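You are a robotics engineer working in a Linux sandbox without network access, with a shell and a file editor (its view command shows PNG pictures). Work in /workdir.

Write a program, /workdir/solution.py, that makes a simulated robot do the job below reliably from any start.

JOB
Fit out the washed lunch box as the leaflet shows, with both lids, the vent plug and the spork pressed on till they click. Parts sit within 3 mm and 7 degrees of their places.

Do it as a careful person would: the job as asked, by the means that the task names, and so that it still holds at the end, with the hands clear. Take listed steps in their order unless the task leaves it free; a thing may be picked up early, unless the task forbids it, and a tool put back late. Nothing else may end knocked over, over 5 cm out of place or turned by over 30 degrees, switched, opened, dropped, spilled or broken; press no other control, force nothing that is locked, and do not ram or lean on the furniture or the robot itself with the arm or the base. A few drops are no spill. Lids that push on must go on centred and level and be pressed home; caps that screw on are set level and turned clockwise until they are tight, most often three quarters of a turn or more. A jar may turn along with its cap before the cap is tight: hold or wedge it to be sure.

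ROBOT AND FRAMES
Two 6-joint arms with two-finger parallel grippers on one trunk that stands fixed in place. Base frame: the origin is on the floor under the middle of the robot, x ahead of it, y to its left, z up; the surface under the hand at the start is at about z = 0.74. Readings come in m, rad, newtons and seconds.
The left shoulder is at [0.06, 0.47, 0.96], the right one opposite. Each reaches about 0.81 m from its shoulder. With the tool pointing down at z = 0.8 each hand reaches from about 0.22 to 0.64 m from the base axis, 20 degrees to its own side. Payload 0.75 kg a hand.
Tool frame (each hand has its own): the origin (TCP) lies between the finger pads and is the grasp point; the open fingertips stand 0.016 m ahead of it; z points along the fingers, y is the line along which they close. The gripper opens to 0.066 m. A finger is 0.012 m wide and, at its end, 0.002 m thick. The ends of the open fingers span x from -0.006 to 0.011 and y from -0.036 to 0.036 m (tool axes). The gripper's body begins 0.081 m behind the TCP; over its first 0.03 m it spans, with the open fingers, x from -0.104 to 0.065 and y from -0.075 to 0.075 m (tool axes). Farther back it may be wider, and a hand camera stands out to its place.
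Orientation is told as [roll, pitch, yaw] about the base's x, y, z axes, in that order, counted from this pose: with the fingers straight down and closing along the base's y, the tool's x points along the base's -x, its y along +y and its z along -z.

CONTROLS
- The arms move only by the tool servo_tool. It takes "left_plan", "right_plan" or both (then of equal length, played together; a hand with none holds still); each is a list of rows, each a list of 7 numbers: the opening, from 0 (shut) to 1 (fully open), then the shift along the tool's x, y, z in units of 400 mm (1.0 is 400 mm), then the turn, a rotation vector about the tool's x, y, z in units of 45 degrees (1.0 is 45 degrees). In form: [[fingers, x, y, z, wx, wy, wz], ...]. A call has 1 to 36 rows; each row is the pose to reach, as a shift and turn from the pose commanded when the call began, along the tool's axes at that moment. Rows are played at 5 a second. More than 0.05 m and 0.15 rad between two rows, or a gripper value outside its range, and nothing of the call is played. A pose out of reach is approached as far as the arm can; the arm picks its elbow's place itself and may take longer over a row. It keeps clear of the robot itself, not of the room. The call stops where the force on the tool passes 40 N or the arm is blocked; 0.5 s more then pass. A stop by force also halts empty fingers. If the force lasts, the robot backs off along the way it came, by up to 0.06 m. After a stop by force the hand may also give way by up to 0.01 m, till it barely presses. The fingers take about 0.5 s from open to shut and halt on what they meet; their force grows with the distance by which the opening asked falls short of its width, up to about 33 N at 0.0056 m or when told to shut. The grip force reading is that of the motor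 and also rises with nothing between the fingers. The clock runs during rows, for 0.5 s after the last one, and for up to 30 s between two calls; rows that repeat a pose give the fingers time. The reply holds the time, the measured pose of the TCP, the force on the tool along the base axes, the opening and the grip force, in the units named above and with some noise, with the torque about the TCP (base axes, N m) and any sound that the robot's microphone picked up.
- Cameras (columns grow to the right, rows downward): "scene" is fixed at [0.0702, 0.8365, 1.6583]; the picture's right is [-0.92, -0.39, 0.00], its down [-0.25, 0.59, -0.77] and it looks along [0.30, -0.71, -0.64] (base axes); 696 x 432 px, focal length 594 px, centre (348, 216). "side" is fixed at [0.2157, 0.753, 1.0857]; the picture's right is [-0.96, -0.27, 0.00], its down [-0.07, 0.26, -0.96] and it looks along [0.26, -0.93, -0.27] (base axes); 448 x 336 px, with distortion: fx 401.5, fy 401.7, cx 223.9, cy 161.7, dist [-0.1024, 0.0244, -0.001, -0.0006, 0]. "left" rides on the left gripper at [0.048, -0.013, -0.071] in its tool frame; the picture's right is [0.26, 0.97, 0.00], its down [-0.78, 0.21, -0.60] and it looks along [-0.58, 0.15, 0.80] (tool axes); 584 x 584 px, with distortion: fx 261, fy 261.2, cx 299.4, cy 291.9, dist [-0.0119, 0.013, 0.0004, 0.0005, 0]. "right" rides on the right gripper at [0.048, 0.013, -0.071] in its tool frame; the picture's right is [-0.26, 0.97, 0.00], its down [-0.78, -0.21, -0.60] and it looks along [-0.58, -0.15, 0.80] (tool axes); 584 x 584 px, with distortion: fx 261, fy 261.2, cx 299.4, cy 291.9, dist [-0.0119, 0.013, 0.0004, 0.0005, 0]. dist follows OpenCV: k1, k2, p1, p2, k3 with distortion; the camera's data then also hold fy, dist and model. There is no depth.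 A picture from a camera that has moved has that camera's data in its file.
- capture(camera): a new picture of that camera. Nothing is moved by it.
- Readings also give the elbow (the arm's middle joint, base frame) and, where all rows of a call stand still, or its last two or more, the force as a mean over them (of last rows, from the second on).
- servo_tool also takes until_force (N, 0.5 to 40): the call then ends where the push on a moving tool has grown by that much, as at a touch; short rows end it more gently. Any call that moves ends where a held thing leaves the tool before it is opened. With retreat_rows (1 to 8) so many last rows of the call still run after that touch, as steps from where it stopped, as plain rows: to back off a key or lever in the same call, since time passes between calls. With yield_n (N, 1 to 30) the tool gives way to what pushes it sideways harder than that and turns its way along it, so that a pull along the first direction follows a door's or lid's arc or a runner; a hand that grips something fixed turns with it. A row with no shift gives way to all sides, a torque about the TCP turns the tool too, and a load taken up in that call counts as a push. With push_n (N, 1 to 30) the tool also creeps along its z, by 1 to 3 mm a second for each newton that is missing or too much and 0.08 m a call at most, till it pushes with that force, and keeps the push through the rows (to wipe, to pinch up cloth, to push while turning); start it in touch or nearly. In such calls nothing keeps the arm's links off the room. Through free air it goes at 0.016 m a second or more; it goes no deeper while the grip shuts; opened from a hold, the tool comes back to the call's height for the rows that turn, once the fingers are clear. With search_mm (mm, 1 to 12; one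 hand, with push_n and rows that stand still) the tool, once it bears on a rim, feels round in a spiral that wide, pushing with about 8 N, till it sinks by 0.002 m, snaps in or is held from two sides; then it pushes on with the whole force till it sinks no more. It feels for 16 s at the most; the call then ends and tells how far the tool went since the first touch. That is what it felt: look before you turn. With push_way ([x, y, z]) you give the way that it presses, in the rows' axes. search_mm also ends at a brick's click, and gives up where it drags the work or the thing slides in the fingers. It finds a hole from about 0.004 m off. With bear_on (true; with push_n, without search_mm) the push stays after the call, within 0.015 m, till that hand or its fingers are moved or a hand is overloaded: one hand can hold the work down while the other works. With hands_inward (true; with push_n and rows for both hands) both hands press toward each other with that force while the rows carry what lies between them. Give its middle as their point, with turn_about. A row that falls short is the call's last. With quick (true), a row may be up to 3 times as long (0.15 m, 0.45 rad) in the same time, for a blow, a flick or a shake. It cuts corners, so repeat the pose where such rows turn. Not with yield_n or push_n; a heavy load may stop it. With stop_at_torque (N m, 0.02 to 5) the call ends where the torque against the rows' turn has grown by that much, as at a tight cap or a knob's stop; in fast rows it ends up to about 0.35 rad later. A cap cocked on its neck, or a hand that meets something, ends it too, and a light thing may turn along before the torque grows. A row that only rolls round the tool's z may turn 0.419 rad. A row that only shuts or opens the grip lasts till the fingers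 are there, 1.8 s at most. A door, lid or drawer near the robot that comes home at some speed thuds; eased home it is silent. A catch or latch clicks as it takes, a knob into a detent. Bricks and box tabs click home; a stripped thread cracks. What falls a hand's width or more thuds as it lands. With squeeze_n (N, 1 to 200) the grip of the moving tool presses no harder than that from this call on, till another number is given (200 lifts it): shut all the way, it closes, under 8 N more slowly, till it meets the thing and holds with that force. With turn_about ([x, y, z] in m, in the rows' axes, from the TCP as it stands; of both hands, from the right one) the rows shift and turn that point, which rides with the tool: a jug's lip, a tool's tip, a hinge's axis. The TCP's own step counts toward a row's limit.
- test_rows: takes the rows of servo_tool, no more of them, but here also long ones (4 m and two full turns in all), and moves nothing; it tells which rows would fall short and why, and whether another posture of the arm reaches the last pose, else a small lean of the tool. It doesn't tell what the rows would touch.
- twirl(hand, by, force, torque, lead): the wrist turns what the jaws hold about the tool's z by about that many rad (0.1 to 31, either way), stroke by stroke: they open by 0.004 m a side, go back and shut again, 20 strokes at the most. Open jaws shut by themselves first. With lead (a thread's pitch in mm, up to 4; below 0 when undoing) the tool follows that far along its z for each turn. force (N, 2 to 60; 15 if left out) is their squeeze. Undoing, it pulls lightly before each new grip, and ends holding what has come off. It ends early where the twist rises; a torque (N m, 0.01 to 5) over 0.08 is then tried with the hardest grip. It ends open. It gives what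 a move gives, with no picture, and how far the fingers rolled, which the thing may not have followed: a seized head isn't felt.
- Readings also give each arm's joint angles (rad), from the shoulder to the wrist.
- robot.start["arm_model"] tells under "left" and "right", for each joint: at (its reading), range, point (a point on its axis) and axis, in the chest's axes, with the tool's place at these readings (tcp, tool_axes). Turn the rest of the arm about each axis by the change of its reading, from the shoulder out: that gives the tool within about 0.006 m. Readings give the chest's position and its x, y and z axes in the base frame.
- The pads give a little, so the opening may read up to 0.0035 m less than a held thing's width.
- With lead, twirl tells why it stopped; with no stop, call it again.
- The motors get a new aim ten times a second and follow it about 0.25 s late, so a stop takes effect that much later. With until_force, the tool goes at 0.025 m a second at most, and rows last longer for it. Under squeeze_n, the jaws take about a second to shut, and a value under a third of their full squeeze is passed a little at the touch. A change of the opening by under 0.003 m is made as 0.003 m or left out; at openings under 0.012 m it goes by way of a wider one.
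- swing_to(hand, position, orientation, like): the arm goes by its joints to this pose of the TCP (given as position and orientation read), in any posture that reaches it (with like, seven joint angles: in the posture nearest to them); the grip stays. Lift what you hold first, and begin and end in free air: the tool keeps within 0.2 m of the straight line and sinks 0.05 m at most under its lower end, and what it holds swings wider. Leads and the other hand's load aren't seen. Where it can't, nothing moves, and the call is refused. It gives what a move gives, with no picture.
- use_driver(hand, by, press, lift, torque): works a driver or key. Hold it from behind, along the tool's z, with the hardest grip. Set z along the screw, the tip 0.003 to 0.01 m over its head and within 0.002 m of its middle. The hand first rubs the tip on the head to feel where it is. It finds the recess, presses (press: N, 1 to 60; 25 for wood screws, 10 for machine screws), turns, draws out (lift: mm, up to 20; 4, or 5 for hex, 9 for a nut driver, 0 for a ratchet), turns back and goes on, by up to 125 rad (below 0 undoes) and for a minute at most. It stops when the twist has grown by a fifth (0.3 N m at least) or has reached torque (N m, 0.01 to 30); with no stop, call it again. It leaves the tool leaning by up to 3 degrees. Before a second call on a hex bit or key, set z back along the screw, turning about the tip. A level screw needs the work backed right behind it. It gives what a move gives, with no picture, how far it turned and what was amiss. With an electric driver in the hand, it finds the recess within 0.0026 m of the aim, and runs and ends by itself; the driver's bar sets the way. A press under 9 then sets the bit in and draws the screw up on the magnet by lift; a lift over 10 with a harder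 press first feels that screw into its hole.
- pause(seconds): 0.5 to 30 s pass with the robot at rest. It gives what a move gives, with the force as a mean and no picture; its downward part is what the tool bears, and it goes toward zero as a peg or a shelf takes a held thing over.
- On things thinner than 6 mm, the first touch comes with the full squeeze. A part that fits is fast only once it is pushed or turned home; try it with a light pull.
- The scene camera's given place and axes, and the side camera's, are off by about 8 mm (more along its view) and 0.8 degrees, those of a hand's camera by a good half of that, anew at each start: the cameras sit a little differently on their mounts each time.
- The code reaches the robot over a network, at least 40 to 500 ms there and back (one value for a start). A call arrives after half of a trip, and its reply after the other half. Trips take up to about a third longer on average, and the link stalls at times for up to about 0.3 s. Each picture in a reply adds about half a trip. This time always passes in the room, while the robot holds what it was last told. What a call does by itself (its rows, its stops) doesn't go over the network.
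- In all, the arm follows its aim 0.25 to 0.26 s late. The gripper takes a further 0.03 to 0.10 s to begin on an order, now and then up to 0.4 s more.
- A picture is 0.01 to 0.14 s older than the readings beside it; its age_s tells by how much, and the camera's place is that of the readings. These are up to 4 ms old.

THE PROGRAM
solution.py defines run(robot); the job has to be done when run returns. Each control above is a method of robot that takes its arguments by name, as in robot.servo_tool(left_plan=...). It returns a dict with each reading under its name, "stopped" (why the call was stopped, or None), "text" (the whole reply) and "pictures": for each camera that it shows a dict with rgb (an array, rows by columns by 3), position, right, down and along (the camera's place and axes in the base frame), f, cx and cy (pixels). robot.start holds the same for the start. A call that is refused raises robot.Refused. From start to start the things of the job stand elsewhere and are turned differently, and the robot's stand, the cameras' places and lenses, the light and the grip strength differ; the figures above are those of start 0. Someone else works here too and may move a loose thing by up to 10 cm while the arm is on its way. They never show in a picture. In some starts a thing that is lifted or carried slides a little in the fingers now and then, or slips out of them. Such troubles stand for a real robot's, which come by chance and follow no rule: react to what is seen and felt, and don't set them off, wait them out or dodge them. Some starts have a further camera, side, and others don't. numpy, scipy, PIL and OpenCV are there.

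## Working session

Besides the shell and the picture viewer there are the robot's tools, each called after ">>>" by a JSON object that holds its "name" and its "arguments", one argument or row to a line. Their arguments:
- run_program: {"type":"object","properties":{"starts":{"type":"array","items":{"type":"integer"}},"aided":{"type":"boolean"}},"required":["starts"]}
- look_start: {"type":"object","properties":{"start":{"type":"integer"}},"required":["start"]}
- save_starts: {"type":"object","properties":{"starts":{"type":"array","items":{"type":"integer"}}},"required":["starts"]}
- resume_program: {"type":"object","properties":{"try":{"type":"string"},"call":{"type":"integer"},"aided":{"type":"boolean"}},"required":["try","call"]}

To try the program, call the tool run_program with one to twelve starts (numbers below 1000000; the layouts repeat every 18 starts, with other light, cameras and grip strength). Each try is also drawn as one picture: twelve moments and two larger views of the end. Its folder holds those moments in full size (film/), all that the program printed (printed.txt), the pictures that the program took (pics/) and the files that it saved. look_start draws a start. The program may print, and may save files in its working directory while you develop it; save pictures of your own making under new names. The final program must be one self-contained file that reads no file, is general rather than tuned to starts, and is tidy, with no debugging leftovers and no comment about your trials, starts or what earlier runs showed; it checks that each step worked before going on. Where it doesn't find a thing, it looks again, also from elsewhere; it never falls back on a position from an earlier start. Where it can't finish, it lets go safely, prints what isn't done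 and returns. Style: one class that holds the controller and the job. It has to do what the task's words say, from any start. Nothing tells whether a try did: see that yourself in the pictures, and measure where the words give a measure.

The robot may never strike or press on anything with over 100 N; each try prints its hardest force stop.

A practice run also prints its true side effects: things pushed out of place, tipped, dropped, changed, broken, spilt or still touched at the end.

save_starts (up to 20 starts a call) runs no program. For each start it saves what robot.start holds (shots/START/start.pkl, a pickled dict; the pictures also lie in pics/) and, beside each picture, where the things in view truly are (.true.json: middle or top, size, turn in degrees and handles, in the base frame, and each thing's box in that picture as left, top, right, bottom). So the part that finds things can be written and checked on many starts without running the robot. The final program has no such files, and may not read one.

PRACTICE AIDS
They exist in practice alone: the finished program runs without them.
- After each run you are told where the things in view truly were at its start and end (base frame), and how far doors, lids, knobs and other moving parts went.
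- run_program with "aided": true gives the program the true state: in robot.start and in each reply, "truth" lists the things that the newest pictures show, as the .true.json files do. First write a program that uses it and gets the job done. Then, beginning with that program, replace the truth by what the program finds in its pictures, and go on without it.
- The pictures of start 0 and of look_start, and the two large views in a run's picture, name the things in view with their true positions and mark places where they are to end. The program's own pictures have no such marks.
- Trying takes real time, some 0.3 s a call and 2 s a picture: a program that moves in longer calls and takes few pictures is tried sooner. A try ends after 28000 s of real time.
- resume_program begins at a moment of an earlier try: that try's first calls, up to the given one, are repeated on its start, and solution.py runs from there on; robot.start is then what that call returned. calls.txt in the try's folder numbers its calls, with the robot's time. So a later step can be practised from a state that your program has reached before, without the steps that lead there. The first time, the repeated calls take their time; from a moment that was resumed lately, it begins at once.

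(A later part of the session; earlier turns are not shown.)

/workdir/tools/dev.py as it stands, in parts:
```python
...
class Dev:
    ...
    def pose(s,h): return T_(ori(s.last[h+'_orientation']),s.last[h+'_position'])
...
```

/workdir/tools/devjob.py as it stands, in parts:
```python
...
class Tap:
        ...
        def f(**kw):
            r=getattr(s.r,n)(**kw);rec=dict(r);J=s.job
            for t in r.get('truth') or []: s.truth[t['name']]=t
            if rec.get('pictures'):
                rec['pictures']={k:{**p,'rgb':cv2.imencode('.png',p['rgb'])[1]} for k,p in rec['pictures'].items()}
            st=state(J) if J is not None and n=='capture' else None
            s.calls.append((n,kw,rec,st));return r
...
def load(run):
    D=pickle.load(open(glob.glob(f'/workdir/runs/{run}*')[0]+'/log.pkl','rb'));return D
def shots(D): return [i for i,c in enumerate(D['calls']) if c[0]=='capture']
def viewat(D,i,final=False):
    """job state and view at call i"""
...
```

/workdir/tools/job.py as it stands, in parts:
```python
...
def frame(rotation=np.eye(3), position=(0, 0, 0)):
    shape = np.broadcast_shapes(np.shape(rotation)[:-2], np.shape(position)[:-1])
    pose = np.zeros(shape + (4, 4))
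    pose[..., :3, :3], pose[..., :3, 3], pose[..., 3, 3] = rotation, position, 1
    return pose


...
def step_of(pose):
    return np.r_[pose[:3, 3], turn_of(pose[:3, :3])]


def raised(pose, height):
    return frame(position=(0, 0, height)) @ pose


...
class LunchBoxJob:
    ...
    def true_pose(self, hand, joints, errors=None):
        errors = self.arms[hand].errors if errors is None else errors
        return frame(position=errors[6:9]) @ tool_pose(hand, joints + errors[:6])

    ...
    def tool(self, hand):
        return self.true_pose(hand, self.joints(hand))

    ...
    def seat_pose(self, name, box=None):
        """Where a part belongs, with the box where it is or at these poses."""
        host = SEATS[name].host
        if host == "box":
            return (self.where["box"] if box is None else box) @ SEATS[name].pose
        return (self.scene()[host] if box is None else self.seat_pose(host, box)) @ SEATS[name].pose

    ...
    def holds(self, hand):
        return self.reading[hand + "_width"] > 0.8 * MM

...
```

```bash
cd /workdir/tools; ls -t | grep -v '^e[0-9]*.py' | head -50 | tr '\n' ' '; echo; cat stub.py; cat stub_res.py; cat show.py; ls ../runs/077_start84 ../runs/077_start84/pics | head -30
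```

```text
st2.py __pycache__ stub_res.py job.py st1.py stub_drag.py stub_fix.py j1.py devjob.py c3.py stub_views.py final_063.py final.py g8.py g7.py pm.py te6.py te5.py te4.py te3.py te2.py te1.py final_058.py c2.py stub_drop.py s1.py k1.py crop.py h3.py h2.py job_043.py ring.pkl h1.py stub_div.py g5.py g6.py g4.py g3.py g2.py final_035.py g1.py stub.py t38.py clean.py t37.py t36.py t35.py t34.py lags.pkl t33.py 
import sys; sys.path.insert(0,'/workdir/tools')
from devjob import *
def run(robot): full(robot)
import sys; sys.path.insert(0,'/workdir/tools')
from devjob import *
def run(robot): full(robot,find_mark(robot,'077','078','079','08','09','10'))
"""show.py RUN call[:name,name] ... : pictures with fits redone"""
from devjob import *
D=load(sys.argv[1]);ims=[];sc=float(sys.argv[2])
for a in sys.argv[3:]:
    i,_,names=a.partition(':');i=str(min(k+1 for k in shots(D) if k+1>=int(i)));J,v,tr=viewat(D,int(i)-1);fits=[];J.robot=SimpleNamespace(calls=[0]*int(i))
    f0=J.fit_pieces
    for a in J.arms.values(): a.in_view=getattr(a,"in_view",50)
    def spy(*a,**k): fits.append(f0(*a,**k));return fits[-1]
    J.fit_pieces=spy;keep=[]
    for n in filter(None,names.replace('_',' ').split(',')):
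        fits.clear();J.check_grip(v) if n=='g' else J.track(v,n);keep.append(max(fits,key=lambda f:f.count))
    im=pic(J,v,fits=keep,sc=sc,crop=(0,0,584,500));cv2.putText(im,i,(4,20),0,.7,(0,255,255),2);ims.append(im)
mont(ims,'../view/a.png',3 if len(ims)!=4 else 2)
../runs/077_start84:
calls.txt
film
film.png
full.txt
log.pkl
marks.pkl
pics
printed.txt
solution.py

../runs/077_start84/pics:
000_left.json
000_left.png
000_right.json
000_right.png
000_scene.json
000_scene.png
000_side.json
000_side.png
010_right.json
010_right.png
012_right.json
012_right.png
015_right.json
015_right.png
017_right.json
017_right.png
021_left.json
021_left.png
```

```bash
cd /workdir/tools; cat devjob.py; cat g8.py
```

```text
"""logging wrapper used while developing"""
import sys,pickle,traceback,time
sys.path.insert(0,'/workdir/tools')
from off import *
class Tap:
    def __init__(s,robot): s.r=robot;s.start=robot.start;s.Refused=robot.Refused;s.calls=[];s.truth={t['name']:t for t in robot.start.get('truth',[])};s.job=None;s.marks={}
    def __getattr__(s,n):
        def f(**kw):
            r=getattr(s.r,n)(**kw);rec=dict(r);J=s.job
            for t in r.get('truth') or []: s.truth[t['name']]=t
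            if rec.get('pictures'):
                rec['pictures']={k:{**p,'rgb':cv2.imencode('.png',p['rgb'])[1]} for k,p in rec['pictures'].items()}
            st=state(J) if J is not None and n=='capture' else None
            s.calls.append((n,kw,rec,st));return r
        return f
    def true(s,name): return tpose(list(s.truth.values()),name)
def state(J): return pickle.dumps({k:v for k,v in vars(J).items() if k not in('robot','views','mapped','maps') and not callable(v) and not(k=='reading' and v is J.robot.start)})
def upgrade(J,st):
    vars(J).update(st)
    if 'handled' in st and 'shaken' not in st: J.shaken=set(st['handled'])&set(TIPPY_PARTS)
    J.handling={n:(RIGHTING if len(h.grips)!=len(HANDLING[n].grips) else HANDLING)[n] for n,h in J.handling.items()}
    for n,z in st.get('feet',{}).items(): J.lying.setdefault(n,raised(np.eye(4),z))
def mark(J,T,label):
    J.reading=T.pause(seconds=.5);T.calls[-1]=T.calls[-1][:3]+(state(J),);print('MARK',label,len(T.calls))
    T.marks[len(T.calls)]=dict(state=T.calls[-1][3],truth=dict(T.truth),label=label);pickle.dump(dict(start=T.start,marks=T.marks),open('marks.pkl','wb'))
def devrun(robot,body,cls=None,resume=None):
    T=Tap(robot)
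    if resume:
        D=pickle.load(open(glob.glob(f'/workdir/runs/{resume[0]}*')[0]+'/marks.pkl','rb'));M=D['marks'][resume[1]]
        J=(cls or LunchBoxJob)(SimpleNamespace(start=D['start']));J.robot=T;upgrade(J,pickle.loads(M['state']));T.start=D['start']
        T.calls=[('old',{},{},None)]*resume[1];T.truth={**M['truth'],**T.truth};T.marks={k:m for k,m in D['marks'].items() if k<=resume[1]}
    else: J=(cls or LunchBoxJob)(T)
    T.job=J
    try: body(J,T)
    except BaseException: traceback.print_exc(file=sys.stdout)
    finally: pickle.dump(dict(start=T.start,calls=T.calls,arms=J.arms,where=J.where),open('log.pkl','wb'))
def compare(J,T):
    G=J.where['box']@inv(T.true('box'))
    for n in SHAPES:
        t=T.true(n)
        if t is None: continue
        if n not in J.where: print('  MISSING',n);continue
        d=inv(G@t)@J.where[n];s=SHAPES[n].symmetry
        print('  %s %s yaw %.1f'%(n,(d[:3,3]/MM).round(1),((yaw_of(d)/DEG+s/2)%s-s/2) if s else 0),end=';')
    print()
def load(run):
    D=pickle.load(open(glob.glob(f'/workdir/runs/{run}*')[0]+'/log.pkl','rb'));return D
def shots(D): return [i for i,c in enumerate(D['calls']) if c[0]=='capture']
def viewat(D,i,final=False):
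    """job state and view at call i"""
    J=LunchBoxJob(SimpleNamespace(start=D['start']));n,kw,rec,st=D['calls'][i];st=pickle.loads(st)
    if isinstance(st,dict): upgrade(J,st)
    else: J.arms,J.where,rd=st;J.reading=rd or J.reading
    if final:
        for h in HANDS: J.arms[h].errors=D['arms'][h].errors
    h=kw['camera'];p=dict(rec['pictures'][h]);p['rgb']=cv2.imdecode(p['rgb'],1)
    return J,J.view_of(h,p,J.reading[h+'_width']),rec.get('truth')
def trace(D):
    """commanded and measured joints after every motion call"""
    J=LunchBoxJob(SimpleNamespace(start=D['start']));aim={h:J.read_pose(h) for h in HANDS};out=[]
    for i,(n,kw,rec,st) in enumerate(D['calls']):
        if n=='capture':continue
        J.reading=rec
        if n=='servo_tool':
            h=[k for k in kw if k.endswith('_plan')][0][:-5];aim[h]=aim[h]@nudge(np.array(kw[h+'_plan'][-1][1:])*ROW_UNITS)
            if rec['stopped']:aim[h]=J.read_pose(h)
            out.append(SimpleNamespace(i=i,h=h,cmd=joints_of(h,aim[h]),q=J.joints(h),aim=aim[h],pose=J.read_pose(h),rec=rec,rows=len(kw[h+'_plan'])))
    return out
np.set_printoptions(precision=1,suppress=True,linewidth=200)
def rel(T,name,host='box'):
    t=next(t for t in T.truth.values() if t['name']==TN.get(name,name));d=inv(T.true(host))@T.true(name);print('TRUE',name,d[:3,3]/MM,round(yaw_of(d)/DEG),'tilt',t['tilt'],t['foot_top_z'])
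class DevJob(LunchBoxJob):
    def stage(s,label):
        T=s.robot
        if T.truth:
            if label=='survey': compare(s,T)
            elif label in SEATS:
                try: rel(T,label,'lid' if SEATS[label].host=='lid' else 'box')
                except Exception as e: print('no truth',e)
        mark(s,T,label)
def find_mark(robot,*runs):
    for f in sorted(f for r in runs for f in glob.glob(f'/workdir/runs/{r}*/marks.pkl')):
        for k,m in pickle.load(open(f,'rb'))['marks'].items():
            r=pickle.loads(m['state']).get('reading')
            if r and np.allclose(r['left_position']+r['right_position'],list(robot.start['left_position'])+list(robot.start['right_position']),atol=1e-3): return f.split('/')[-2],k
    raise SystemExit('no mark')
def full(robot,resume=None,body=None):
    import contextlib
    def rest(J,T):
        if not resume: return J.run()
        J.survey=lambda:None
        if resume[2:]!=('arrange',): J.arrange0=J.arrange
        first=J.persist
        def persist(step,*a):
            if step.__name__=='arrange' and resume[2:]!=('arrange',): return
            if a and a[0] in J.fitted and (not SEATS[a[0]].clicks or a[0] in J.clicked): return
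            return first(step,*a)
        J.persist=persist;J.run()
    with open('full.txt','w',buffering=1) as f, contextlib.redirect_stdout(f): devrun(robot,body or rest,DevJob,resume and resume[:2])
    print(''.join(l for l in open('full.txt') if l.startswith(('Setback','Given','The lunch','Trace')))[-400:])
def drop_in_carry(J,hand,target,row):
    """practice: let go in mid carry"""
    arm=J.arms[hand];name=arm.held;play=J.play
    def cut(h,path,opening=None,**o):
        if h!=hand or len(path)<4: return play(h,path,opening,**o)
        k=min(row if row>=1 else int(row*len(path)),len(path)-1);batch=np.array(path[:k+2]);w=J.reading[h+'_width']
        rows=[[0 if i<k-1 else min((w+.012)/FULL_OPENING,1),*(step_of(s)/ROW_UNITS).tolist()] for i,s in enumerate(inv(tool_pose(h,arm.aim))@tool_pose(h,batch))]
        J.reading=J.robot.servo_tool(**{h+'_plan':rows+rows[-1:]*2});arm.aim=batch[-1];arm.goal=J.tool(h);J.play=play
        J.set_opening(h,0);print('DROPPED',name,'row',k,'of',len(path));raise RuntimeError('dropped on purpose')
    J.play=cut
    try: LunchBoxJob.carry(J,hand,target)
    finally: del J.play
def tinfo(T,name):
    t=next(t for t in T.truth.values() if t['name']==TN.get(name,name));return {k:v for k,v in t.items() if k not in('name','box','size')}
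from devjob import *
import io,contextlib,inspect,textwrap,job
from multiprocessing import Pool
src=textwrap.dedent(inspect.getsource(LunchBoxJob.find_edges))
def variant(least):
    s=src.replace('if colour in COLOURS:','if colour in COLOURS and colour!="red":').replace('        elif colour == "tint":','        elif colour=="red":\n            slope,least=drop(profile@(1,-.5,-.5)/shade),%g\n        elif colour == "tint":'%least);g=dict(vars(job));exec(s,g);return g['find_edges']
def both(least):
    r=variant(least)
    def f(self,view,pixels,normals,colour,reach):
        a=LunchBoxJob.find_edges(self,view,pixels,normals,colour,reach)
        return np.where(np.isnan(a),r(self,view,pixels,normals,colour,reach),a) if colour=='red' else a
    return f
V=[LunchBoxJob.find_edges,both(.04),both(.1)]
def one(f):
    D=pickle.load(open(f,'rb'));out=[]
    for i in shots(D):
        st=pickle.loads(D['calls'][i][3]);h=D['calls'][i][1]['camera']
        if st['arms'][h].held!='pot lid': continue
        row=[]
        for fe in V:
            J,v,tr=viewat(D,i);J.robot=SimpleNamespace(calls=[0]*i);fits=[];f0=J.fit_pieces;J.find_edges=fe.__get__(J);fresh=not J.arms[h].in_view
            def spy(*a,**k): fits.append(f0(*a,**k));return fits[-1]
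            J.fit_pieces=spy
            try:
                with contextlib.redirect_stdout(io.StringIO()): sl=J.check_grip(v,True)
            except RuntimeError: sl=2
            row.append(np.r_[fits[0].support,sl,fresh,fits[0].step/ROW6,fits[0].bleed])
        out.append((f.split('/')[-2],i+1,np.array(row)))
    return out
if __name__=='__main__':
    R=sum(Pool(2).map(one,sorted(glob.glob('/workdir/runs/04[357]*/log.pkl')+glob.glob('/workdir/runs/060*/log.pkl')),1),[]);A=np.array([r[2] for r in R]);np.set_printoptions(precision=2)
    print(len(R));print('support pct',np.percentile(A[...,0],[0,2,10,50],axis=0).T);print('slid',(A[...,1]>0).sum(0))
    fr=A[:,0,2]>0;d=A[fr,1,3:]-A[fr,0,3:];print('fresh diff mean',d.mean(0),'sd',d.std(0));print('fresh sd',A[fr][...,3:].std(0));print('later sd',A[~fr][...,3:].std(0))
    for r in R:
        if r[2][:,1].any() or r[2][1,0]<.7: print(r[0],r[1],r[2][:,0],r[2][:,1])
```

```bash
cd /workdir; grep -h -B1 "SLID" runs/07[67]_*/full.txt | grep -v '^--' | paste - - | awk '{$1=""; print}' | sed 's/  */ /g' | cut -c1-150
```

```text
 other 199 0.88 [ 1. 0.1 5.7 -0. 0.3 -0.1] [367] grip ice pack 94 0.4 [ 0.4 0.7 0. -0.4 0.3 -0.2] 0.09 SLID
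 other 291 0.8 [ 0.4 0.1 3.8 0.1 0.4 -0.1] [479] grip lid 207 0.56 [ 0.5 0.1 2.2 1.2 -0.4 0.1] -0.15 SLID
 other 36 0.95 [ 0.3 -0.1 0.4 0. -8.3 -0. ] [536] grip plug 31 0.7 [ 0.2 -0.1 0.1 -0. 0. 0. ] 0.09 SLID
 other 131 0.77 [-0. 0.5 -3.7 0.4 -1.1 -0.4] [579] grip spork 112 0.66 [ 0.3 -0.3 -0.5 0.6 -0.1 -0.1] 0.42 SLID
 other 97 0.92 [-0. 0.3 0. 0. -4.4 0.3] [367] grip long divider 84 0.77 [ 0.2 0.1 0.1 -0.3 -0.3 0. ] -0.32 SLID
 other 127 0.74 [-0.3 -0.1 -1.8 0.3 -0.1 0.4] [655] grip spork 107 0.61 [-0.3 -0.3 -0.1 0.1 0.3 0.5] -0.06 SLID
 other 84 0.85 [-0.3 0.1 -5.3 0. -0. 0. ] [309] grip pot lid 31 0.32 [-1.2 1. -0.5 0.1 -0. 0. ] -0.04 SLID
 other 138 0.88 [ 0.6 0.1 5. 0. 0.6 -0. ] [116] grip pot 38 0.25 [-0.4 0.3 0.1 0.1 0.2 -0. ] -0.28 SLID
 other 198 0.92 [ 0.1 -0. 3.5 0. -0.9 0.1] [336] grip ice pack 104 0.47 [0. 0.4 0.5 0. 0. 0.2] -0.28 SLID
 other 193 0.91 [0.1 0. 5. 0. 0.8 0. ] [347] grip ice pack 100 0.47 [-0.1 0.7 0. 0. -0. -0.1] -0.07 SLID
 other 166 0.89 [ 0.2 0.1 2.7 -0. -0.9 -0.1] [406] grip ice pack 140 0.75 [ 0.2 -0. 1.3 0. 0.3 -0.1] -0.75 SLID
 other 426 0.72 [ 1. -0.1 2.8 0.2 -0.2 -0.1] [448] grip lid 350 0.62 [ 0.9 -0.1 2.5 0.1 -0.1 -0.1] -0.43 SLID
 other 147 0.9 [-1.2 -0.6 8. -0.1 -3.2 0.3] [548] grip spork 74 0.44 [-0.3 0.6 0.8 0.1 -0.8 -0.4] -0.75 SLID
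 other 391 0.75 [ 0.5 0.1 3.2 -0. -0.1 0.1] [438] grip lid 257 0.51 [ 0.2 0.1 1.8 0.9 -0.6 0.1] -0.26 SLID
 other 44 0.9 [ 0. 0.8 -3.9 0. 0.3 -0. ] [100] grip box 41 0.76 [-0. 0.2 0. 0.1 -0. 0. ] -0.06 SLID
 other 134 0.83 [ 0.8 0.1 3.9 -0. -0.6 -0. ] [132] grip pot 38 0.24 [-0.4 0.1 0.6 0.2 0.4 -0. ] 0.08 SLID
 other 69 0.7 [1.5 0.2 5.7 0.1 0.5 0.1] [320] grip short divider 50 0.54 [ 1.1 -0.7 0.1 0.4 0. 0.4] 0.31 SLID
 other 39 0.95 [ 0.8 -0.3 -0.8 0. -3.5 -0. ] [487] grip plug 35 0.8 [ 0.3 -0.1 0.1 -0. -0.1 0. ] -0.04 SLID
 other 111 0.7 [ 1. -0.3 4.4 0. -2.1 -0. ] [519] grip spork 71 0.45 [ 0.4 1. 0.8 0.3 -0.5 -1.1] -0.31 SLID
 other 40 0.87 [-0.2 0.1 -0.4 0. 0.2 0.1] [522] grip plug 35 0.76 [-0.8 0.2 0.8 -0. 0.1 0. ] -0.3 SLID
 other 184 0.96 [-1.6 -0.1 10.8 0. -1.6 -0. ] [436] grip ice pack 95 0.47 [-1. 1. 0.1 0.1 0. 0.1] -0.58 SLID
 other 125 0.73 [-0.2 0.2 4.2 -0. 0.1 -0. ] [226] grip pot 74 0.43 [ 0.8 -0.3 -0.2 -0.6 -0.7 -0. ] -0.59 SLID
 other 113 0.89 [ 1.6 0. 6.3 -0.1 0.1 0. ] [316] grip long divider 59 0.48 [ 0.3 -0.6 0.2 0. 0.2 -0.4] 0.13 SLID
 other 297 0.78 [ 0.6 0. 3.3 -0. 0.1 -0.1] [491] grip lid 238 0.6 [ 0.5 -0.1 2.1 0.7 -0.8 0.2] -0.1 SLID
 other 41 0.93 [ 0.1 -0.1 0.5 0. -8.2 -0. ] [566] grip plug 35 0.71 [-0.2 -0.2 0. 0. -0. -0. ] -0.09 SLID
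```

```bash
cd /workdir/tools; python show.py 076_start64 0.75 655:g 657:g 661:g 796:g 798:g 803:g | cut -c1-150
```

```text
[655] grip spork 107 0.61 [-0.3 -0.3 -0.1  0.1  0.3  0.5] -0.06 
[657] grip spork 91 0.52 [ 1.1  0.8  0.4  0.1 -0.2 -0.3] -0.38 
[661] grip spork 96 0.55 [ 1.7  0.7  0.5  0.5 -0.6 -0.4] -0.16 
[796] grip spork 107 0.97 [ 0.  -0.5  0.  -0.1 -0.1  0.1] -0.09 
[799] grip spork 108 0.96 [ 0.1  0.6  0.1  0.3  0.3 -0.7] -0.13 
[803] grip spork 108 0.95 [ 0.2  0.6  0.1  0.3  0.3 -0.7] -0.11 
```

View /workdir/view/a.png

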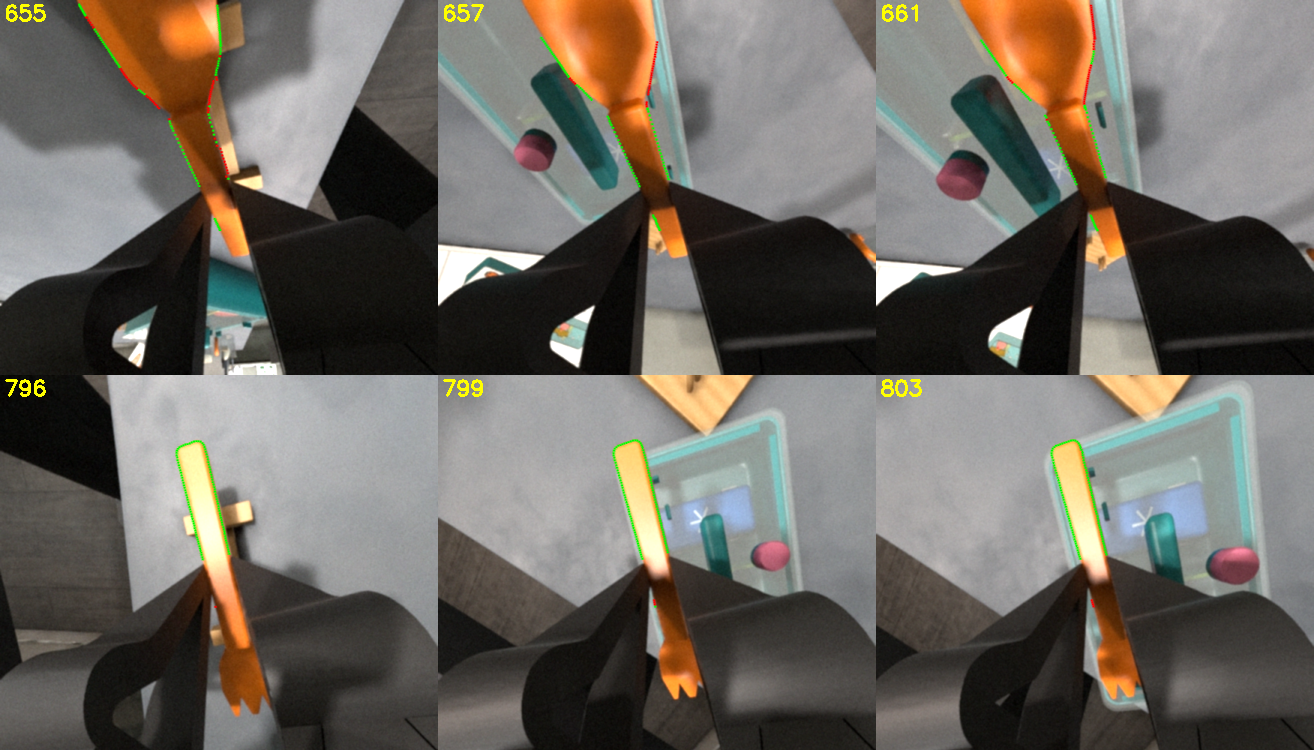

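```bash
cd /workdir/tools; cat > g9.py <<'EOF'
"""landscape of slide hypotheses for held parts"""
from devjob import *
import io,contextlib
from multiprocessing import Pool
DROPS=(-3,0,3,6,9)
def one(f):
    D=pickle.load(open(f,'rb'));out=[]
    for i in shots(D):
        st=pickle.loads(D['calls'][i][3]);h=D['calls'][i][1]['camera'];a=st['arms'][h]
        if not a.held or a.held=='box': continue
        J,v,tr=viewat(D,i);arm=J.arms[h];tool=J.true_pose(h,v.joints)
        if not J.holds(h): continue
        pads,believed,fresh=tool@frame(position=PAD-(0,0,.003)),tool@inv(arm.grip),not arm.in_view
        def refit(drop,spread,reaches):
            start=raised(pads,-drop*MM)
            fit=J.fit(v,arm.held,start@inv(pads)@believed,spread,pivot=start,reaches=reaches)
            return np.r_[fit.count,fit.support,fit.merit,fit.bleed,step_of(inv(pads)@fit.pose@inv(believed)@pads)/ROW6]
        rows=[refit(0,PICKED,(7,4,2.5)) if fresh else refit(0,IN_HAND,(3,2.5))]+[refit(d,PICKED if fresh else SLIPPED,(4,2.5,2.5)) for d in DROPS]
        hgt=(believed-J.seat_pose(arm.held))[2,3]/MM
        out.append(dict(run=f.split('/')[-2],i=i+1,name=arm.held,fresh=fresh,rows=np.array(rows),h=hgt))
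    return out
if __name__=='__main__':
    R=sum(Pool(2).map(one,sorted(glob.glob('/workdir/runs/07[67]*/log.pkl')),1),[]);pickle.dump(R,open('g9.pkl','wb'));print(len(R))
EOF
time python g9.py
```

```text
1119
real	1m12.403s
user	2m14.905s
sys	0m1.664s
```

```bash
cd /workdir/tools; cat > g10.py <<'EOF'
import pickle,sys,numpy as np
R=pickle.load(open('g9.pkl','rb'));want=sys.argv[1].replace('_',' ')
k=0
for r in R:
    if r['name']!=want: continue
    k=0 if r['fresh'] else k+1
    if k>int(sys.argv[2]): continue
    w=r['rows'];b=1+w[1:,2].argmax()
    if len(sys.argv)>3 and abs(w[b,6])<float(sys.argv[3]): continue
    print(r['run'][9:],r['i'],'F' if r['fresh'] else k,'st %.0f/%.2f b%.1f z%.1f|'%(w[0,2],w[0,1],w[0,3],w[0,6]),' '.join('%.0f'%x for x in w[1:,2]),'| %.2f b%.1f'%(w[b,1],w[b,3]),' '.join('%.1f'%x for x in w[b,[4,6,8]]))
EOF
python g10.py spork 2
```

```text
61 507 F st 112/0.83 b-0.1 z-0.2| 102 111 111 95 98 | 0.83 b0.2 -0.4 1.5 1.2
61 509 1 st 109/0.82 b0.1 z0.1| 109 110 108 98 103 | 0.83 b0.1 0.4 0.4 0.4
61 513 2 st 120/0.86 b0.1 z0.0| 109 110 107 104 107 | 0.83 b0.2 0.4 0.5 0.6
62 565 F st 66/0.67 b-0.1 z-0.4| 64 67 24 27 5 | 0.67 b-0.1 -0.4 -0.4 0.1
62 567 F st 37/0.52 b0.8 z-1.2| 49 37 12 11 12 | 0.59 b0.6 -0.6 -1.8 -1.8
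62 575 F st 37/0.52 b0.8 z-1.3| 50 38 12 12 12 | 0.61 b0.8 -0.2 -2.0 -1.9
62 578 F st 42/0.55 b0.8 z-1.1| 53 42 12 13 12 | 0.62 b0.7 -0.3 -1.9 -1.9
62 584 F st 11/0.30 b0.8 z-0.4| 45 13 13 17 12 | 0.57 b0.4 0.3 -4.0 1.0
63 572 F st 82/0.70 b-0.1 z-0.4| 79 83 15 18 20 | 0.70 b-0.2 -0.5 -0.4 0.8
63 574 F st 75/0.67 b0.6 z-0.4| 78 73 46 14 25 | 0.69 b-0.3 -0.3 -1.9 -0.4
63 579 F st 73/0.66 b0.4 z-0.5| 85 82 50 13 26 | 0.71 b-0.3 -0.3 -1.9 -0.4
63 584 1 st 88/0.73 b-0.7 z0.3| 85 89 81 78 23 | 0.73 b-0.5 -0.3 0.6 -0.1
63 590 2 st 96/0.76 b-0.7 z0.3| 99 98 95 103 10 | 0.80 b0.2 -0.2 2.8 -0.5
64 655 F st 65/0.61 b-0.1 z-0.1| 78 65 68 8 8 | 0.68 b-0.5 -0.5 -1.5 -0.7
64 657 1 st 42/0.52 b-0.4 z0.4| 59 35 40 50 10 | 0.62 b-0.3 2.4 0.6 -0.1
64 661 2 st 44/0.55 b-0.2 z0.5| 43 36 54 51 8 | 0.58 b0.8 1.5 5.0 -1.1
64 796 F st 104/0.97 b-0.1 z0.0| 103 104 104 83 78 | 0.97 b0.2 -0.0 2.2 0.2
64 799 1 st 100/0.96 b-0.1 z0.1| 95 95 94 77 65 | 0.95 b-0.1 -0.6 0.8 2.3
64 803 2 st 99/0.95 b-0.1 z0.1| 97 97 96 84 65 | 0.96 b-0.1 -0.6 0.7 2.2
64 874 F st 94/0.75 b0.7 z-0.1| 93 89 30 19 20 | 0.75 b0.5 -0.1 -1.6 -1.9
64 876 1 st 89/0.72 b0.5 z0.2| 84 92 89 99 19 | 0.77 b0.8 0.4 2.3 0.0
64 880 2 st 95/0.75 b0.5 z0.2| 93 95 93 91 11 | 0.74 b0.6 0.1 0.0 -0.7
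65 522 F st 94/0.79 b-0.2 z-0.2| 93 91 92 89 50 | 0.78 b-0.4 -0.0 -1.9 -0.7
65 524 1 st 78/0.71 b-0.1 z0.1| 76 76 75 74 26 | 0.71 b-0.4 -0.0 -0.8 -0.5
65 527 2 st 79/0.71 b-0.1 z0.1| 73 75 72 85 22 | 0.75 b0.8 0.6 4.2 1.0
66 439 F st 99/0.78 b-0.5 z-0.3| 98 99 93 90 92 | 0.78 b-0.5 -0.4 -0.2 0.6
66 441 1 st 119/0.86 b0.3 z0.5| 114 114 112 97 102 | 0.84 b0.5 0.4 1.5 -0.1
66 446 2 st 123/0.87 b0.2 z0.4| 115 117 115 103 113 | 0.85 b0.4 0.3 1.5 0.2
67 688 F st 115/0.83 b0.2 z-0.2| 117 116 110 112 93 | 0.84 b-0.2 0.4 -2.0 -1.0
67 690 1 st 129/0.88 b0.0 z-0.2| 134 136 122 114 112 | 0.90 b-0.1 -0.3 -0.5 0.3
67 695 2 st 135/0.90 b-0.0 z-0.2| 144 140 142 131 107 | 0.93 b-0.3 -0.3 -1.4 -0.1
68 494 F st 125/0.87 b0.0 z-0.1| 125 118 124 118 59 | 0.87 b-0.3 -0.4 -1.7 -0.8
68 497 1 st 110/0.82 b-0.4 z0.1| 108 109 108 109 13 | 0.81 b-0.4 -0.2 0.2 -0.2
68 501 2 st 118/0.85 b-0.4 z0.1| 121 119 120 114 14 | 0.87 b-0.6 -0.3 -0.7 -0.6
69 460 F st 77/0.72 b-0.2 z-0.5| 80 61 9 13 13 | 0.74 b-0.5 -0.5 -1.8 -0.7
69 462 1 st 72/0.72 b0.7 z0.2| 51 67 55 22 16 | 0.69 b0.8 1.2 1.1 0.8
69 467 2 st 77/0.74 b0.6 z0.2| 66 82 69 23 21 | 0.76 b0.8 0.9 1.2 0.8
70 564 F st 96/0.74 b0.6 z-0.6| 91 95 86 25 18 | 0.73 b0.6 -0.0 -0.6 -0.3
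70 566 1 st 94/0.73 b0.1 z-0.1| 93 91 90 90 63 | 0.73 b-0.0 -0.1 -0.9 -0.5
70 573 2 st 97/0.74 b0.2 z-0.0| 96 94 93 105 51 | 0.78 b0.6 0.5 2.1 0.8
71 563 F st 70/0.69 b-0.3 z0.2| 70 73 74 59 67 | 0.72 b-0.1 -0.7 1.9 1.4
71 566 F st 128/0.93 b-0.1 z-0.2| 126 127 124 119 27 | 0.93 b-0.0 -0.3 -0.2 0.2
71 571 1 st 123/0.92 b-0.1 z-0.0| 127 128 126 120 111 | 0.93 b-0.1 -0.0 -0.1 0.0
71 577 2 st 130/0.95 b-0.1 z-0.0| 127 128 128 120 111 | 0.94 b-0.1 -0.0 -0.2 0.0
72 545 F st 111/0.82 b0.3 z-0.3| 108 105 107 86 23 | 0.81 b-0.0 0.4 -2.1 -1.1
72 548 1 st 26/0.44 b-0.8 z0.8| 84 83 115 123 125 | 0.90 b0.4 -1.3 8.1 -3.1
72 553 2 st 141/0.93 b0.4 z-0.1| 145 142 128 110 101 | 0.93 b0.1 0.4 -2.1 -1.2
74 573 F st 97/0.96 b-0.1 z-0.0| 96 97 97 92 73 | 0.96 b0.2 -0.1 2.3 0.3
74 576 1 st 102/0.98 b-0.1 z0.0| 97 99 99 96 75 | 0.97 b-0.2 -0.2 0.4 0.4
74 581 2 st 100/0.97 b-0.2 z0.0| 91 97 95 92 72 | 0.96 b-0.2 -0.2 0.3 0.5
75 575 F st 106/0.97 b0.0 z-0.1| 102 106 104 99 104 | 0.97 b0.0 0.2 -0.1 -0.3
75 577 1 st 67/0.78 b0.8 z-0.1| 96 98 59 39 25 | 0.96 b0.8 -0.4 -1.2 0.9
75 582 2 st 76/0.83 b0.8 z-0.2| 95 98 69 42 15 | 0.96 b0.8 -0.4 -1.2 1.0
76 589 F st 117/0.91 b-0.1 z-0.4| 118 117 114 109 79 | 0.92 b-0.5 0.1 -2.1 -0.1
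76 591 1 st 134/0.98 b0.5 z-0.1| 135 137 135 122 74 | 0.99 b0.3 -0.2 -0.5 0.5
76 595 2 st 134/0.98 b0.5 z-0.1| 135 136 135 127 70 | 0.99 b0.3 -0.2 -0.5 0.7
77 516 F st 88/0.92 b-0.0 z-0.2| 87 87 86 80 69 | 0.91 b-0.4 -0.0 -2.4 -0.3
77 518 1 st 99/0.97 b0.5 z-0.1| 100 101 99 92 75 | 0.98 b0.3 -0.1 -0.5 0.8
77 522 2 st 101/0.98 b0.4 z-0.1| 100 101 99 98 82 | 0.98 b0.3 -0.1 -0.4 0.8
78 471 F st 108/0.94 b-0.2 z0.0| 107 106 107 99 91 | 0.95 b-0.6 -0.1 -1.9 -0.5
78 474 1 st 113/0.98 b0.5 z-0.1| 108 114 111 109 99 | 0.98 b0.2 -0.3 -0.3 1.9
78 478 2 st 114/0.98 b0.6 z-0.1| 113 115 114 112 85 | 0.98 b0.3 -0.4 -0.4 1.9
79 517 F st 83/0.73 b0.1 z-0.3| 78 84 36 22 9 | 0.74 b0.1 -0.7 -0.4 0.0
79 519 1 st 23/0.45 b-0.3 z0.8| 11 71 68 68 59 | 0.70 b0.1 0.9 3.5 -2.1
79 522 2 st 74/0.69 b0.6 z0.0| 70 72 74 39 12 | 0.70 b0.8 0.4 0.7 0.1
80 574 F st 65/0.64 b-0.3 z-0.6| 61 67 62 13 7 | 0.65 b-0.2 0.2 -0.7 0.7
80 576 F st 71/0.67 b0.8 z-0.5| 68 72 55 19 16 | 0.67 b0.8 1.0 -0.4 -0.4
80 579 F st 79/0.71 b0.8 z-0.4| 72 78 62 21 17 | 0.70 b0.8 0.6 -0.4 -0.4
80 584 1 st 79/0.70 b0.8 z-0.1| 70 78 66 21 13 | 0.70 b0.7 -0.1 -0.1 0.0
80 592 2 st 93/0.77 b0.3 z-0.4| 66 77 62 15 9 | 0.69 b-0.0 -0.1 -0.3 1.4
81 620 F st 136/0.86 b0.5 z0.3| 125 133 123 113 31 | 0.85 b0.5 -0.2 0.2 -0.2
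81 622 1 st 142/0.88 b0.2 z0.0| 141 145 139 139 134 | 0.88 b0.1 0.0 -0.0 -0.2
81 628 2 st 146/0.89 b0.2 z0.1| 140 145 138 143 132 | 0.88 b0.2 -0.0 0.1 -0.3
82 603 F st 114/0.98 b-0.1 z0.0| 113 114 113 109 79 | 0.98 b-0.2 -0.2 0.0 0.2
82 606 1 st 113/0.98 b-0.1 z0.0| 113 113 113 109 78 | 0.98 b0.2 0.0 2.0 0.5
82 610 2 st 113/0.98 b-0.0 z0.0| 113 113 113 107 78 | 0.98 b0.3 0.0 2.0 0.5
83 540 F st 120/0.82 b0.7 z-0.1| 125 121 105 90 21 | 0.84 b0.4 0.5 -1.7 -2.0
83 543 1 st 144/0.89 b0.2 z-0.3| 138 143 143 134 20 | 0.89 b0.3 -0.5 0.1 0.3
83 548 2 st 144/0.89 b0.2 z-0.3| 142 144 140 122 23 | 0.89 b-0.0 -0.3 -1.0 -0.2
84 475 F st 112/0.78 b-0.4 z0.2| 105 112 105 98 34 | 0.78 b-0.3 -1.0 0.2 0.4
84 477 1 st 100/0.74 b-0.3 z0.3| 120 135 145 141 115 | 0.89 b0.5 0.3 4.0 -1.4
84 480 2 st 98/0.74 b-0.3 z0.3| 119 139 147 138 107 | 0.90 b0.6 0.3 3.9 -1.4
84 599 F st 133/0.90 b0.1 z0.1| 129 132 129 94 77 | 0.90 b0.1 0.0 0.1 -0.0
84 601 1 st 156/0.98 b0.1 z0.0| 150 156 158 148 115 | 0.98 b0.2 0.1 0.5 -0.1
84 607 2 st 158/0.98 b0.1 z0.0| 150 156 155 147 113 | 0.98 b0.0 -0.0 -0.1 0.3
```

```bash
cd /workdir/tools; cat > g11.py <<'EOF'
import pickle,sys,numpy as np
R=pickle.load(open('g9.pkl','rb'))
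k=0
for r in R:
    k=0 if r['fresh'] else k+1
    w=r['rows'];b=2+w[2:,2].argmax()
    if r['fresh'] or r['h']<12: continue
    if w[b,2]>1.06*w[0,2]+1 and np.linalg.norm(w[b,[4,6]])>1.6:
        print(r['run'][9:],r['i'],r['name'],k,'h%.0f st %.0f/%.2f b%.1f x%.1f z%.1f|'%(r['h'],w[0,2],w[0,1],w[0,3],w[0,4],w[0,6]),' '.join('%.0f'%x for x in w[1:,2]),'| %.2f b%.1f'%(w[b,1],w[b,3]),' '.join('%.1f'%x for x in w[b,[4,6,8]]))
EOF
python g11.py
```

```text
61 367 ice pack 1 h110 st 35/0.40 b0.1 x0.4 z0.0| 71 160 145 157 153 | 0.85 b-0.6 0.9 4.6 0.8
62 479 lid 3 h13 st 98/0.56 b-0.2 x0.5 z2.2| 7 242 233 234 219 | 0.81 b-0.2 0.5 3.9 0.0
62 521 plug 1 h47 st 26/0.80 b-0.4 x-0.1 z0.1| 25 30 31 20 -0 | 0.88 b0.1 -1.0 1.9 0.5
64 657 spork 1 h58 st 42/0.52 b-0.4 x1.1 z0.4| 59 35 40 50 10 | 0.55 b0.1 1.4 6.4 -0.3
64 661 spork 2 h31 st 44/0.55 b-0.2 x1.7 z0.5| 43 36 54 51 8 | 0.58 b0.8 1.5 5.0 -1.1
64 667 spork 3 h15 st 44/0.55 b-0.2 x1.8 z0.5| 44 35 50 51 13 | 0.55 b0.0 1.4 5.9 -0.7
64 678 spork 5 h30 st 39/0.51 b0.0 x1.1 z0.3| 26 41 46 42 20 | 0.54 b0.7 1.8 3.4 1.4
64 684 spork 6 h16 st 42/0.54 b-0.0 x0.7 z0.8| 32 38 46 54 22 | 0.58 b0.6 2.7 3.2 1.6
64 700 spork 9 h14 st 38/0.52 b-0.1 x0.8 z0.7| 29 35 43 56 20 | 0.59 b0.6 2.6 3.3 1.5
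64 709 spork 11 h29 st 41/0.53 b0.1 x0.7 z0.6| 31 36 42 55 16 | 0.59 b0.7 2.7 3.1 1.6
64 712 spork 12 h16 st 35/0.50 b0.1 x0.7 z0.7| 31 29 42 53 14 | 0.58 b0.7 2.6 3.0 1.5
64 821 spork 5 h28 st 71/0.81 b-0.7 x-0.3 z0.2| 70 103 104 105 102 | 0.98 b0.2 -2.1 4.9 0.3
64 825 spork 6 h15 st 69/0.81 b-0.7 x-0.4 z0.2| 68 101 100 105 102 | 0.98 b0.2 -2.0 4.8 0.3
64 843 spork 8 h31 st 68/0.79 b-0.7 x-0.2 z0.2| 66 100 102 104 101 | 0.98 b0.2 -2.4 4.9 -0.3
64 876 spork 1 h52 st 89/0.72 b0.5 x0.1 z0.2| 84 92 89 99 19 | 0.77 b0.8 0.4 2.3 0.0
64 888 spork 3 h17 st 94/0.74 b0.5 x0.0 z0.2| 94 98 92 105 10 | 0.80 b0.8 0.3 1.8 -0.5
65 527 spork 2 h32 st 79/0.71 b-0.1 x0.0 z0.1| 73 75 72 85 22 | 0.75 b0.8 0.6 4.2 1.0
65 530 spork 3 h17 st 79/0.71 b-0.2 x0.0 z0.1| 74 80 75 89 22 | 0.77 b0.8 0.5 4.0 0.9
68 116 pot 1 h96 st 9/0.25 b-0.3 x-0.4 z0.1| 7 11 120 119 38 | 0.88 b0.2 0.7 4.9 0.6
68 336 ice pack 3 h19 st 48/0.47 b-0.3 x0.0 z0.5| 46 169 163 169 171 | 0.91 b0.2 -0.0 5.4 -1.0
68 347 ice pack 5 h106 st 45/0.47 b-0.1 x-0.1 z0.0| 41 165 165 169 165 | 0.90 b-0.2 0.0 6.2 -0.2
69 215 long divider 1 h95 st 50/0.67 b0.1 x-0.1 z0.2| 46 53 60 56 47 | 0.75 b0.4 -0.8 1.9 0.3
69 228 long divider 4 h50 st 56/0.72 b-0.1 x-0.3 z0.3| 51 57 63 56 50 | 0.79 b0.2 -0.8 1.4 0.1
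70 256 pot lid 6 h36 st 60/0.84 b0.8 x-1.3 z-1.2| 93 87 82 -0 1 | 0.97 b0.5 -0.4 -3.3 -0.6
70 260 pot lid 7 h17 st 65/0.88 b0.8 x-1.4 z-1.1| 87 84 76 -1 1 | 0.95 b0.4 -0.4 -3.3 -0.1
70 573 spork 2 h27 st 97/0.74 b0.2 x0.1 z-0.0| 96 94 93 105 51 | 0.78 b0.6 0.5 2.1 0.8
70 577 spork 3 h16 st 99/0.74 b0.1 x0.2 z-0.1| 94 94 93 109 51 | 0.80 b0.5 0.5 2.2 1.1
71 406 ice pack 1 h109 st 99/0.75 b-0.8 x0.2 z1.3| 143 145 146 149 147 | 0.90 b-0.1 0.1 3.1 -1.0
72 448 lid 1 h56 st 198/0.62 b-0.4 x0.9 z2.5| 260 275 283 279 297 | 0.72 b-0.2 1.0 3.1 -0.4
72 548 spork 1 h56 st 26/0.44 b-0.8 x-0.3 z0.8| 84 83 115 123 125 | 0.90 b0.4 -1.3 8.1 -3.1
75 337 short divider 2 h66 st 54/0.85 b0.1 x0.0 z-0.0| 55 61 64 60 51 | 0.92 b0.3 -0.1 2.2 0.0
75 342 short divider 3 h51 st 59/0.88 b0.1 x0.3 z-0.0| 57 57 62 61 64 | 0.93 b0.6 -0.3 7.3 0.4
75 438 lid 1 h56 st 119/0.51 b-0.3 x0.2 z1.8| 210 277 280 279 247 | 0.74 b-0.4 0.6 3.3 -0.2
76 150 pot lid 1 h85 st 83/0.98 b-0.7 x1.5 z1.0| 84 87 91 85 83 | 0.98 b-0.1 0.6 3.6 0.7
76 155 pot lid 2 h37 st 82/0.98 b-0.8 x1.6 z1.0| 85 81 89 87 81 | 0.97 b-0.1 0.7 3.5 0.6
76 163 pot lid 3 h14 st 74/0.94 b-0.8 x1.5 z1.1| 75 84 85 85 80 | 0.96 b0.2 0.1 4.3 0.0
76 177 pot lid 5 h35 st 77/0.96 b-0.8 x1.6 z1.1| 85 89 91 89 85 | 0.98 b-0.1 0.7 3.6 0.5
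76 184 pot lid 6 h15 st 72/0.93 b-0.8 x1.5 z1.1| 75 81 85 81 78 | 0.95 b-0.1 0.4 3.7 0.2
76 195 pot lid 8 h36 st 82/0.98 b-0.8 x1.6 z1.0| 85 87 91 85 85 | 0.98 b-0.1 0.7 3.5 0.6
76 199 pot lid 9 h18 st 70/0.91 b-0.8 x1.6 z1.1| 80 79 81 83 78 | 0.95 b0.2 0.2 4.2 0.2
76 214 pot lid 11 h36 st 77/0.96 b-0.8 x1.6 z1.1| 85 84 89 87 84 | 0.97 b-0.0 0.6 3.5 0.2
76 219 pot lid 12 h17 st 74/0.94 b-0.8 x1.5 z1.1| 80 85 87 83 78 | 0.96 b-0.1 0.4 3.5 -0.1
76 236 pot lid 14 h35 st 78/0.96 b-0.8 x1.6 z1.1| 85 84 91 85 83 | 0.98 b-0.0 0.6 3.4 0.5
76 240 pot lid 15 h16 st 70/0.91 b-0.8 x1.5 z1.1| 79 80 83 79 76 | 0.94 b-0.1 0.4 3.5 -0.0
76 249 pot lid 17 h35 st 77/0.96 b-0.8 x1.6 z1.1| 85 88 91 87 80 | 0.98 b-0.0 0.6 3.4 0.5
76 252 pot lid 18 h18 st 72/0.93 b-0.8 x1.4 z1.0| 84 86 87 85 76 | 0.96 b-0.0 0.4 3.5 0.1
79 132 pot 1 h95 st 7/0.24 b0.1 x-0.4 z0.6| 6 11 110 110 43 | 0.83 b0.0 0.8 4.1 -0.7
79 320 short divider 1 h88 st 23/0.54 b0.3 x1.1 z0.1| 21 42 45 49 45 | 0.71 b0.3 1.6 4.3 0.2
79 471 plug 1 h48 st 28/0.81 b-0.2 x0.1 z0.1| 30 31 27 34 -0 | 0.93 b0.2 -1.0 2.7 -1.0
79 478 plug 3 h16 st 25/0.77 b-0.0 x0.2 z0.1| 26 26 27 28 -0 | 0.83 b0.1 -1.0 3.6 -0.9
79 519 spork 1 h55 st 23/0.45 b-0.3 x0.4 z0.8| 11 71 68 68 59 | 0.70 b0.1 0.9 3.5 -2.1
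81 366 short divider 1 h87 st 59/0.90 b0.3 x0.3 z-0.0| 62 63 60 64 57 | 0.96 b0.6 -0.4 4.0 0.4
81 378 short divider 4 h52 st 57/0.89 b0.2 x1.1 z0.2| 53 59 63 62 63 | 0.92 b0.3 0.8 3.7 -1.0
81 436 ice pack 1 h108 st 40/0.47 b-0.6 x-1.0 z0.1| 39 41 168 38 163 | 0.97 b-0.8 -1.5 9.6 -0.2
81 441 ice pack 2 h65 st 169/0.94 b-0.5 x-0.1 z0.7| 172 177 178 180 170 | 0.98 b0.2 -0.2 1.9 -0.6
81 484 lid 1 h57 st 10/0.21 b-0.8 x0.5 z1.7| 19 173 174 170 166 | 0.62 b-0.2 0.3 4.8 -0.0
82 226 pot 1 h97 st 27/0.43 b-0.6 x0.8 z-0.2| 9 32 89 88 24 | 0.72 b0.2 -0.1 4.1 0.3
82 316 long divider 1 h104 st 27/0.48 b0.1 x0.3 z0.2| 21 82 91 93 92 | 0.86 b-0.5 1.6 6.2 0.1
82 483 lid 1 h56 st 90/0.52 b-0.1 x0.5 z2.0| 39 201 195 190 186 | 0.72 b-0.2 0.6 3.2 -0.0
82 491 lid 2 h43 st 127/0.60 b-0.1 x0.5 z2.1| 19 225 232 224 209 | 0.78 b-0.2 0.6 3.3 0.1
84 477 spork 1 h54 st 100/0.74 b-0.3 x0.6 z0.3| 120 135 145 141 115 | 0.89 b0.5 0.3 4.0 -1.4
84 480 spork 2 h31 st 98/0.74 b-0.3 x0.6 z0.3| 119 139 147 138 107 | 0.90 b0.6 0.3 3.9 -1.4
84 484 spork 3 h15 st 68/0.63 b-0.8 x0.7 z0.3| 110 105 111 139 135 | 0.90 b0.6 0.3 8.1 -3.6
84 493 spork 5 h30 st 86/0.70 b-0.6 x0.7 z0.5| 115 138 145 141 135 | 0.90 b0.2 0.8 4.5 0.0
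84 496 spork 6 h16 st 116/0.81 b-0.7 x0.7 z0.5| 117 134 144 143 139 | 0.89 b0.2 0.8 4.6 0.1
84 506 spork 8 h30 st 93/0.73 b-0.6 x0.8 z0.5| 125 136 141 143 143 | 0.90 b0.8 0.6 6.8 1.3
84 510 spork 9 h14 st 124/0.84 b-0.7 x0.8 z0.6| 125 136 141 143 140 | 0.89 b0.4 0.6 5.7 0.8
84 520 spork 11 h30 st 87/0.71 b-0.6 x0.8 z0.6| 127 132 139 136 135 | 0.88 b0.2 0.8 4.5 0.3
84 527 spork 12 h15 st 83/0.69 b-0.6 x0.8 z0.6| 125 137 138 142 133 | 0.89 b0.5 0.7 5.7 0.8
84 530 spork 13 h12 st 96/0.74 b-0.7 x0.7 z0.6| 128 135 144 145 135 | 0.89 b0.4 0.7 5.7 0.6
84 533 spork 14 h32 st 81/0.69 b-0.6 x0.7 z0.5| 125 134 140 142 137 | 0.89 b0.5 0.7 5.6 0.7
84 538 spork 15 h14 st 112/0.80 b-0.7 x0.7 z0.5| 118 139 137 143 137 | 0.89 b0.4 0.6 5.7 0.7
84 548 spork 17 h29 st 92/0.73 b-0.6 x0.8 z0.5| 125 133 139 136 137 | 0.88 b0.3 0.9 4.4 0.2
84 557 spork 18 h16 st 108/0.79 b-0.7 x0.8 z0.5| 124 135 142 145 144 | 0.89 b0.4 0.7 5.6 0.8
```

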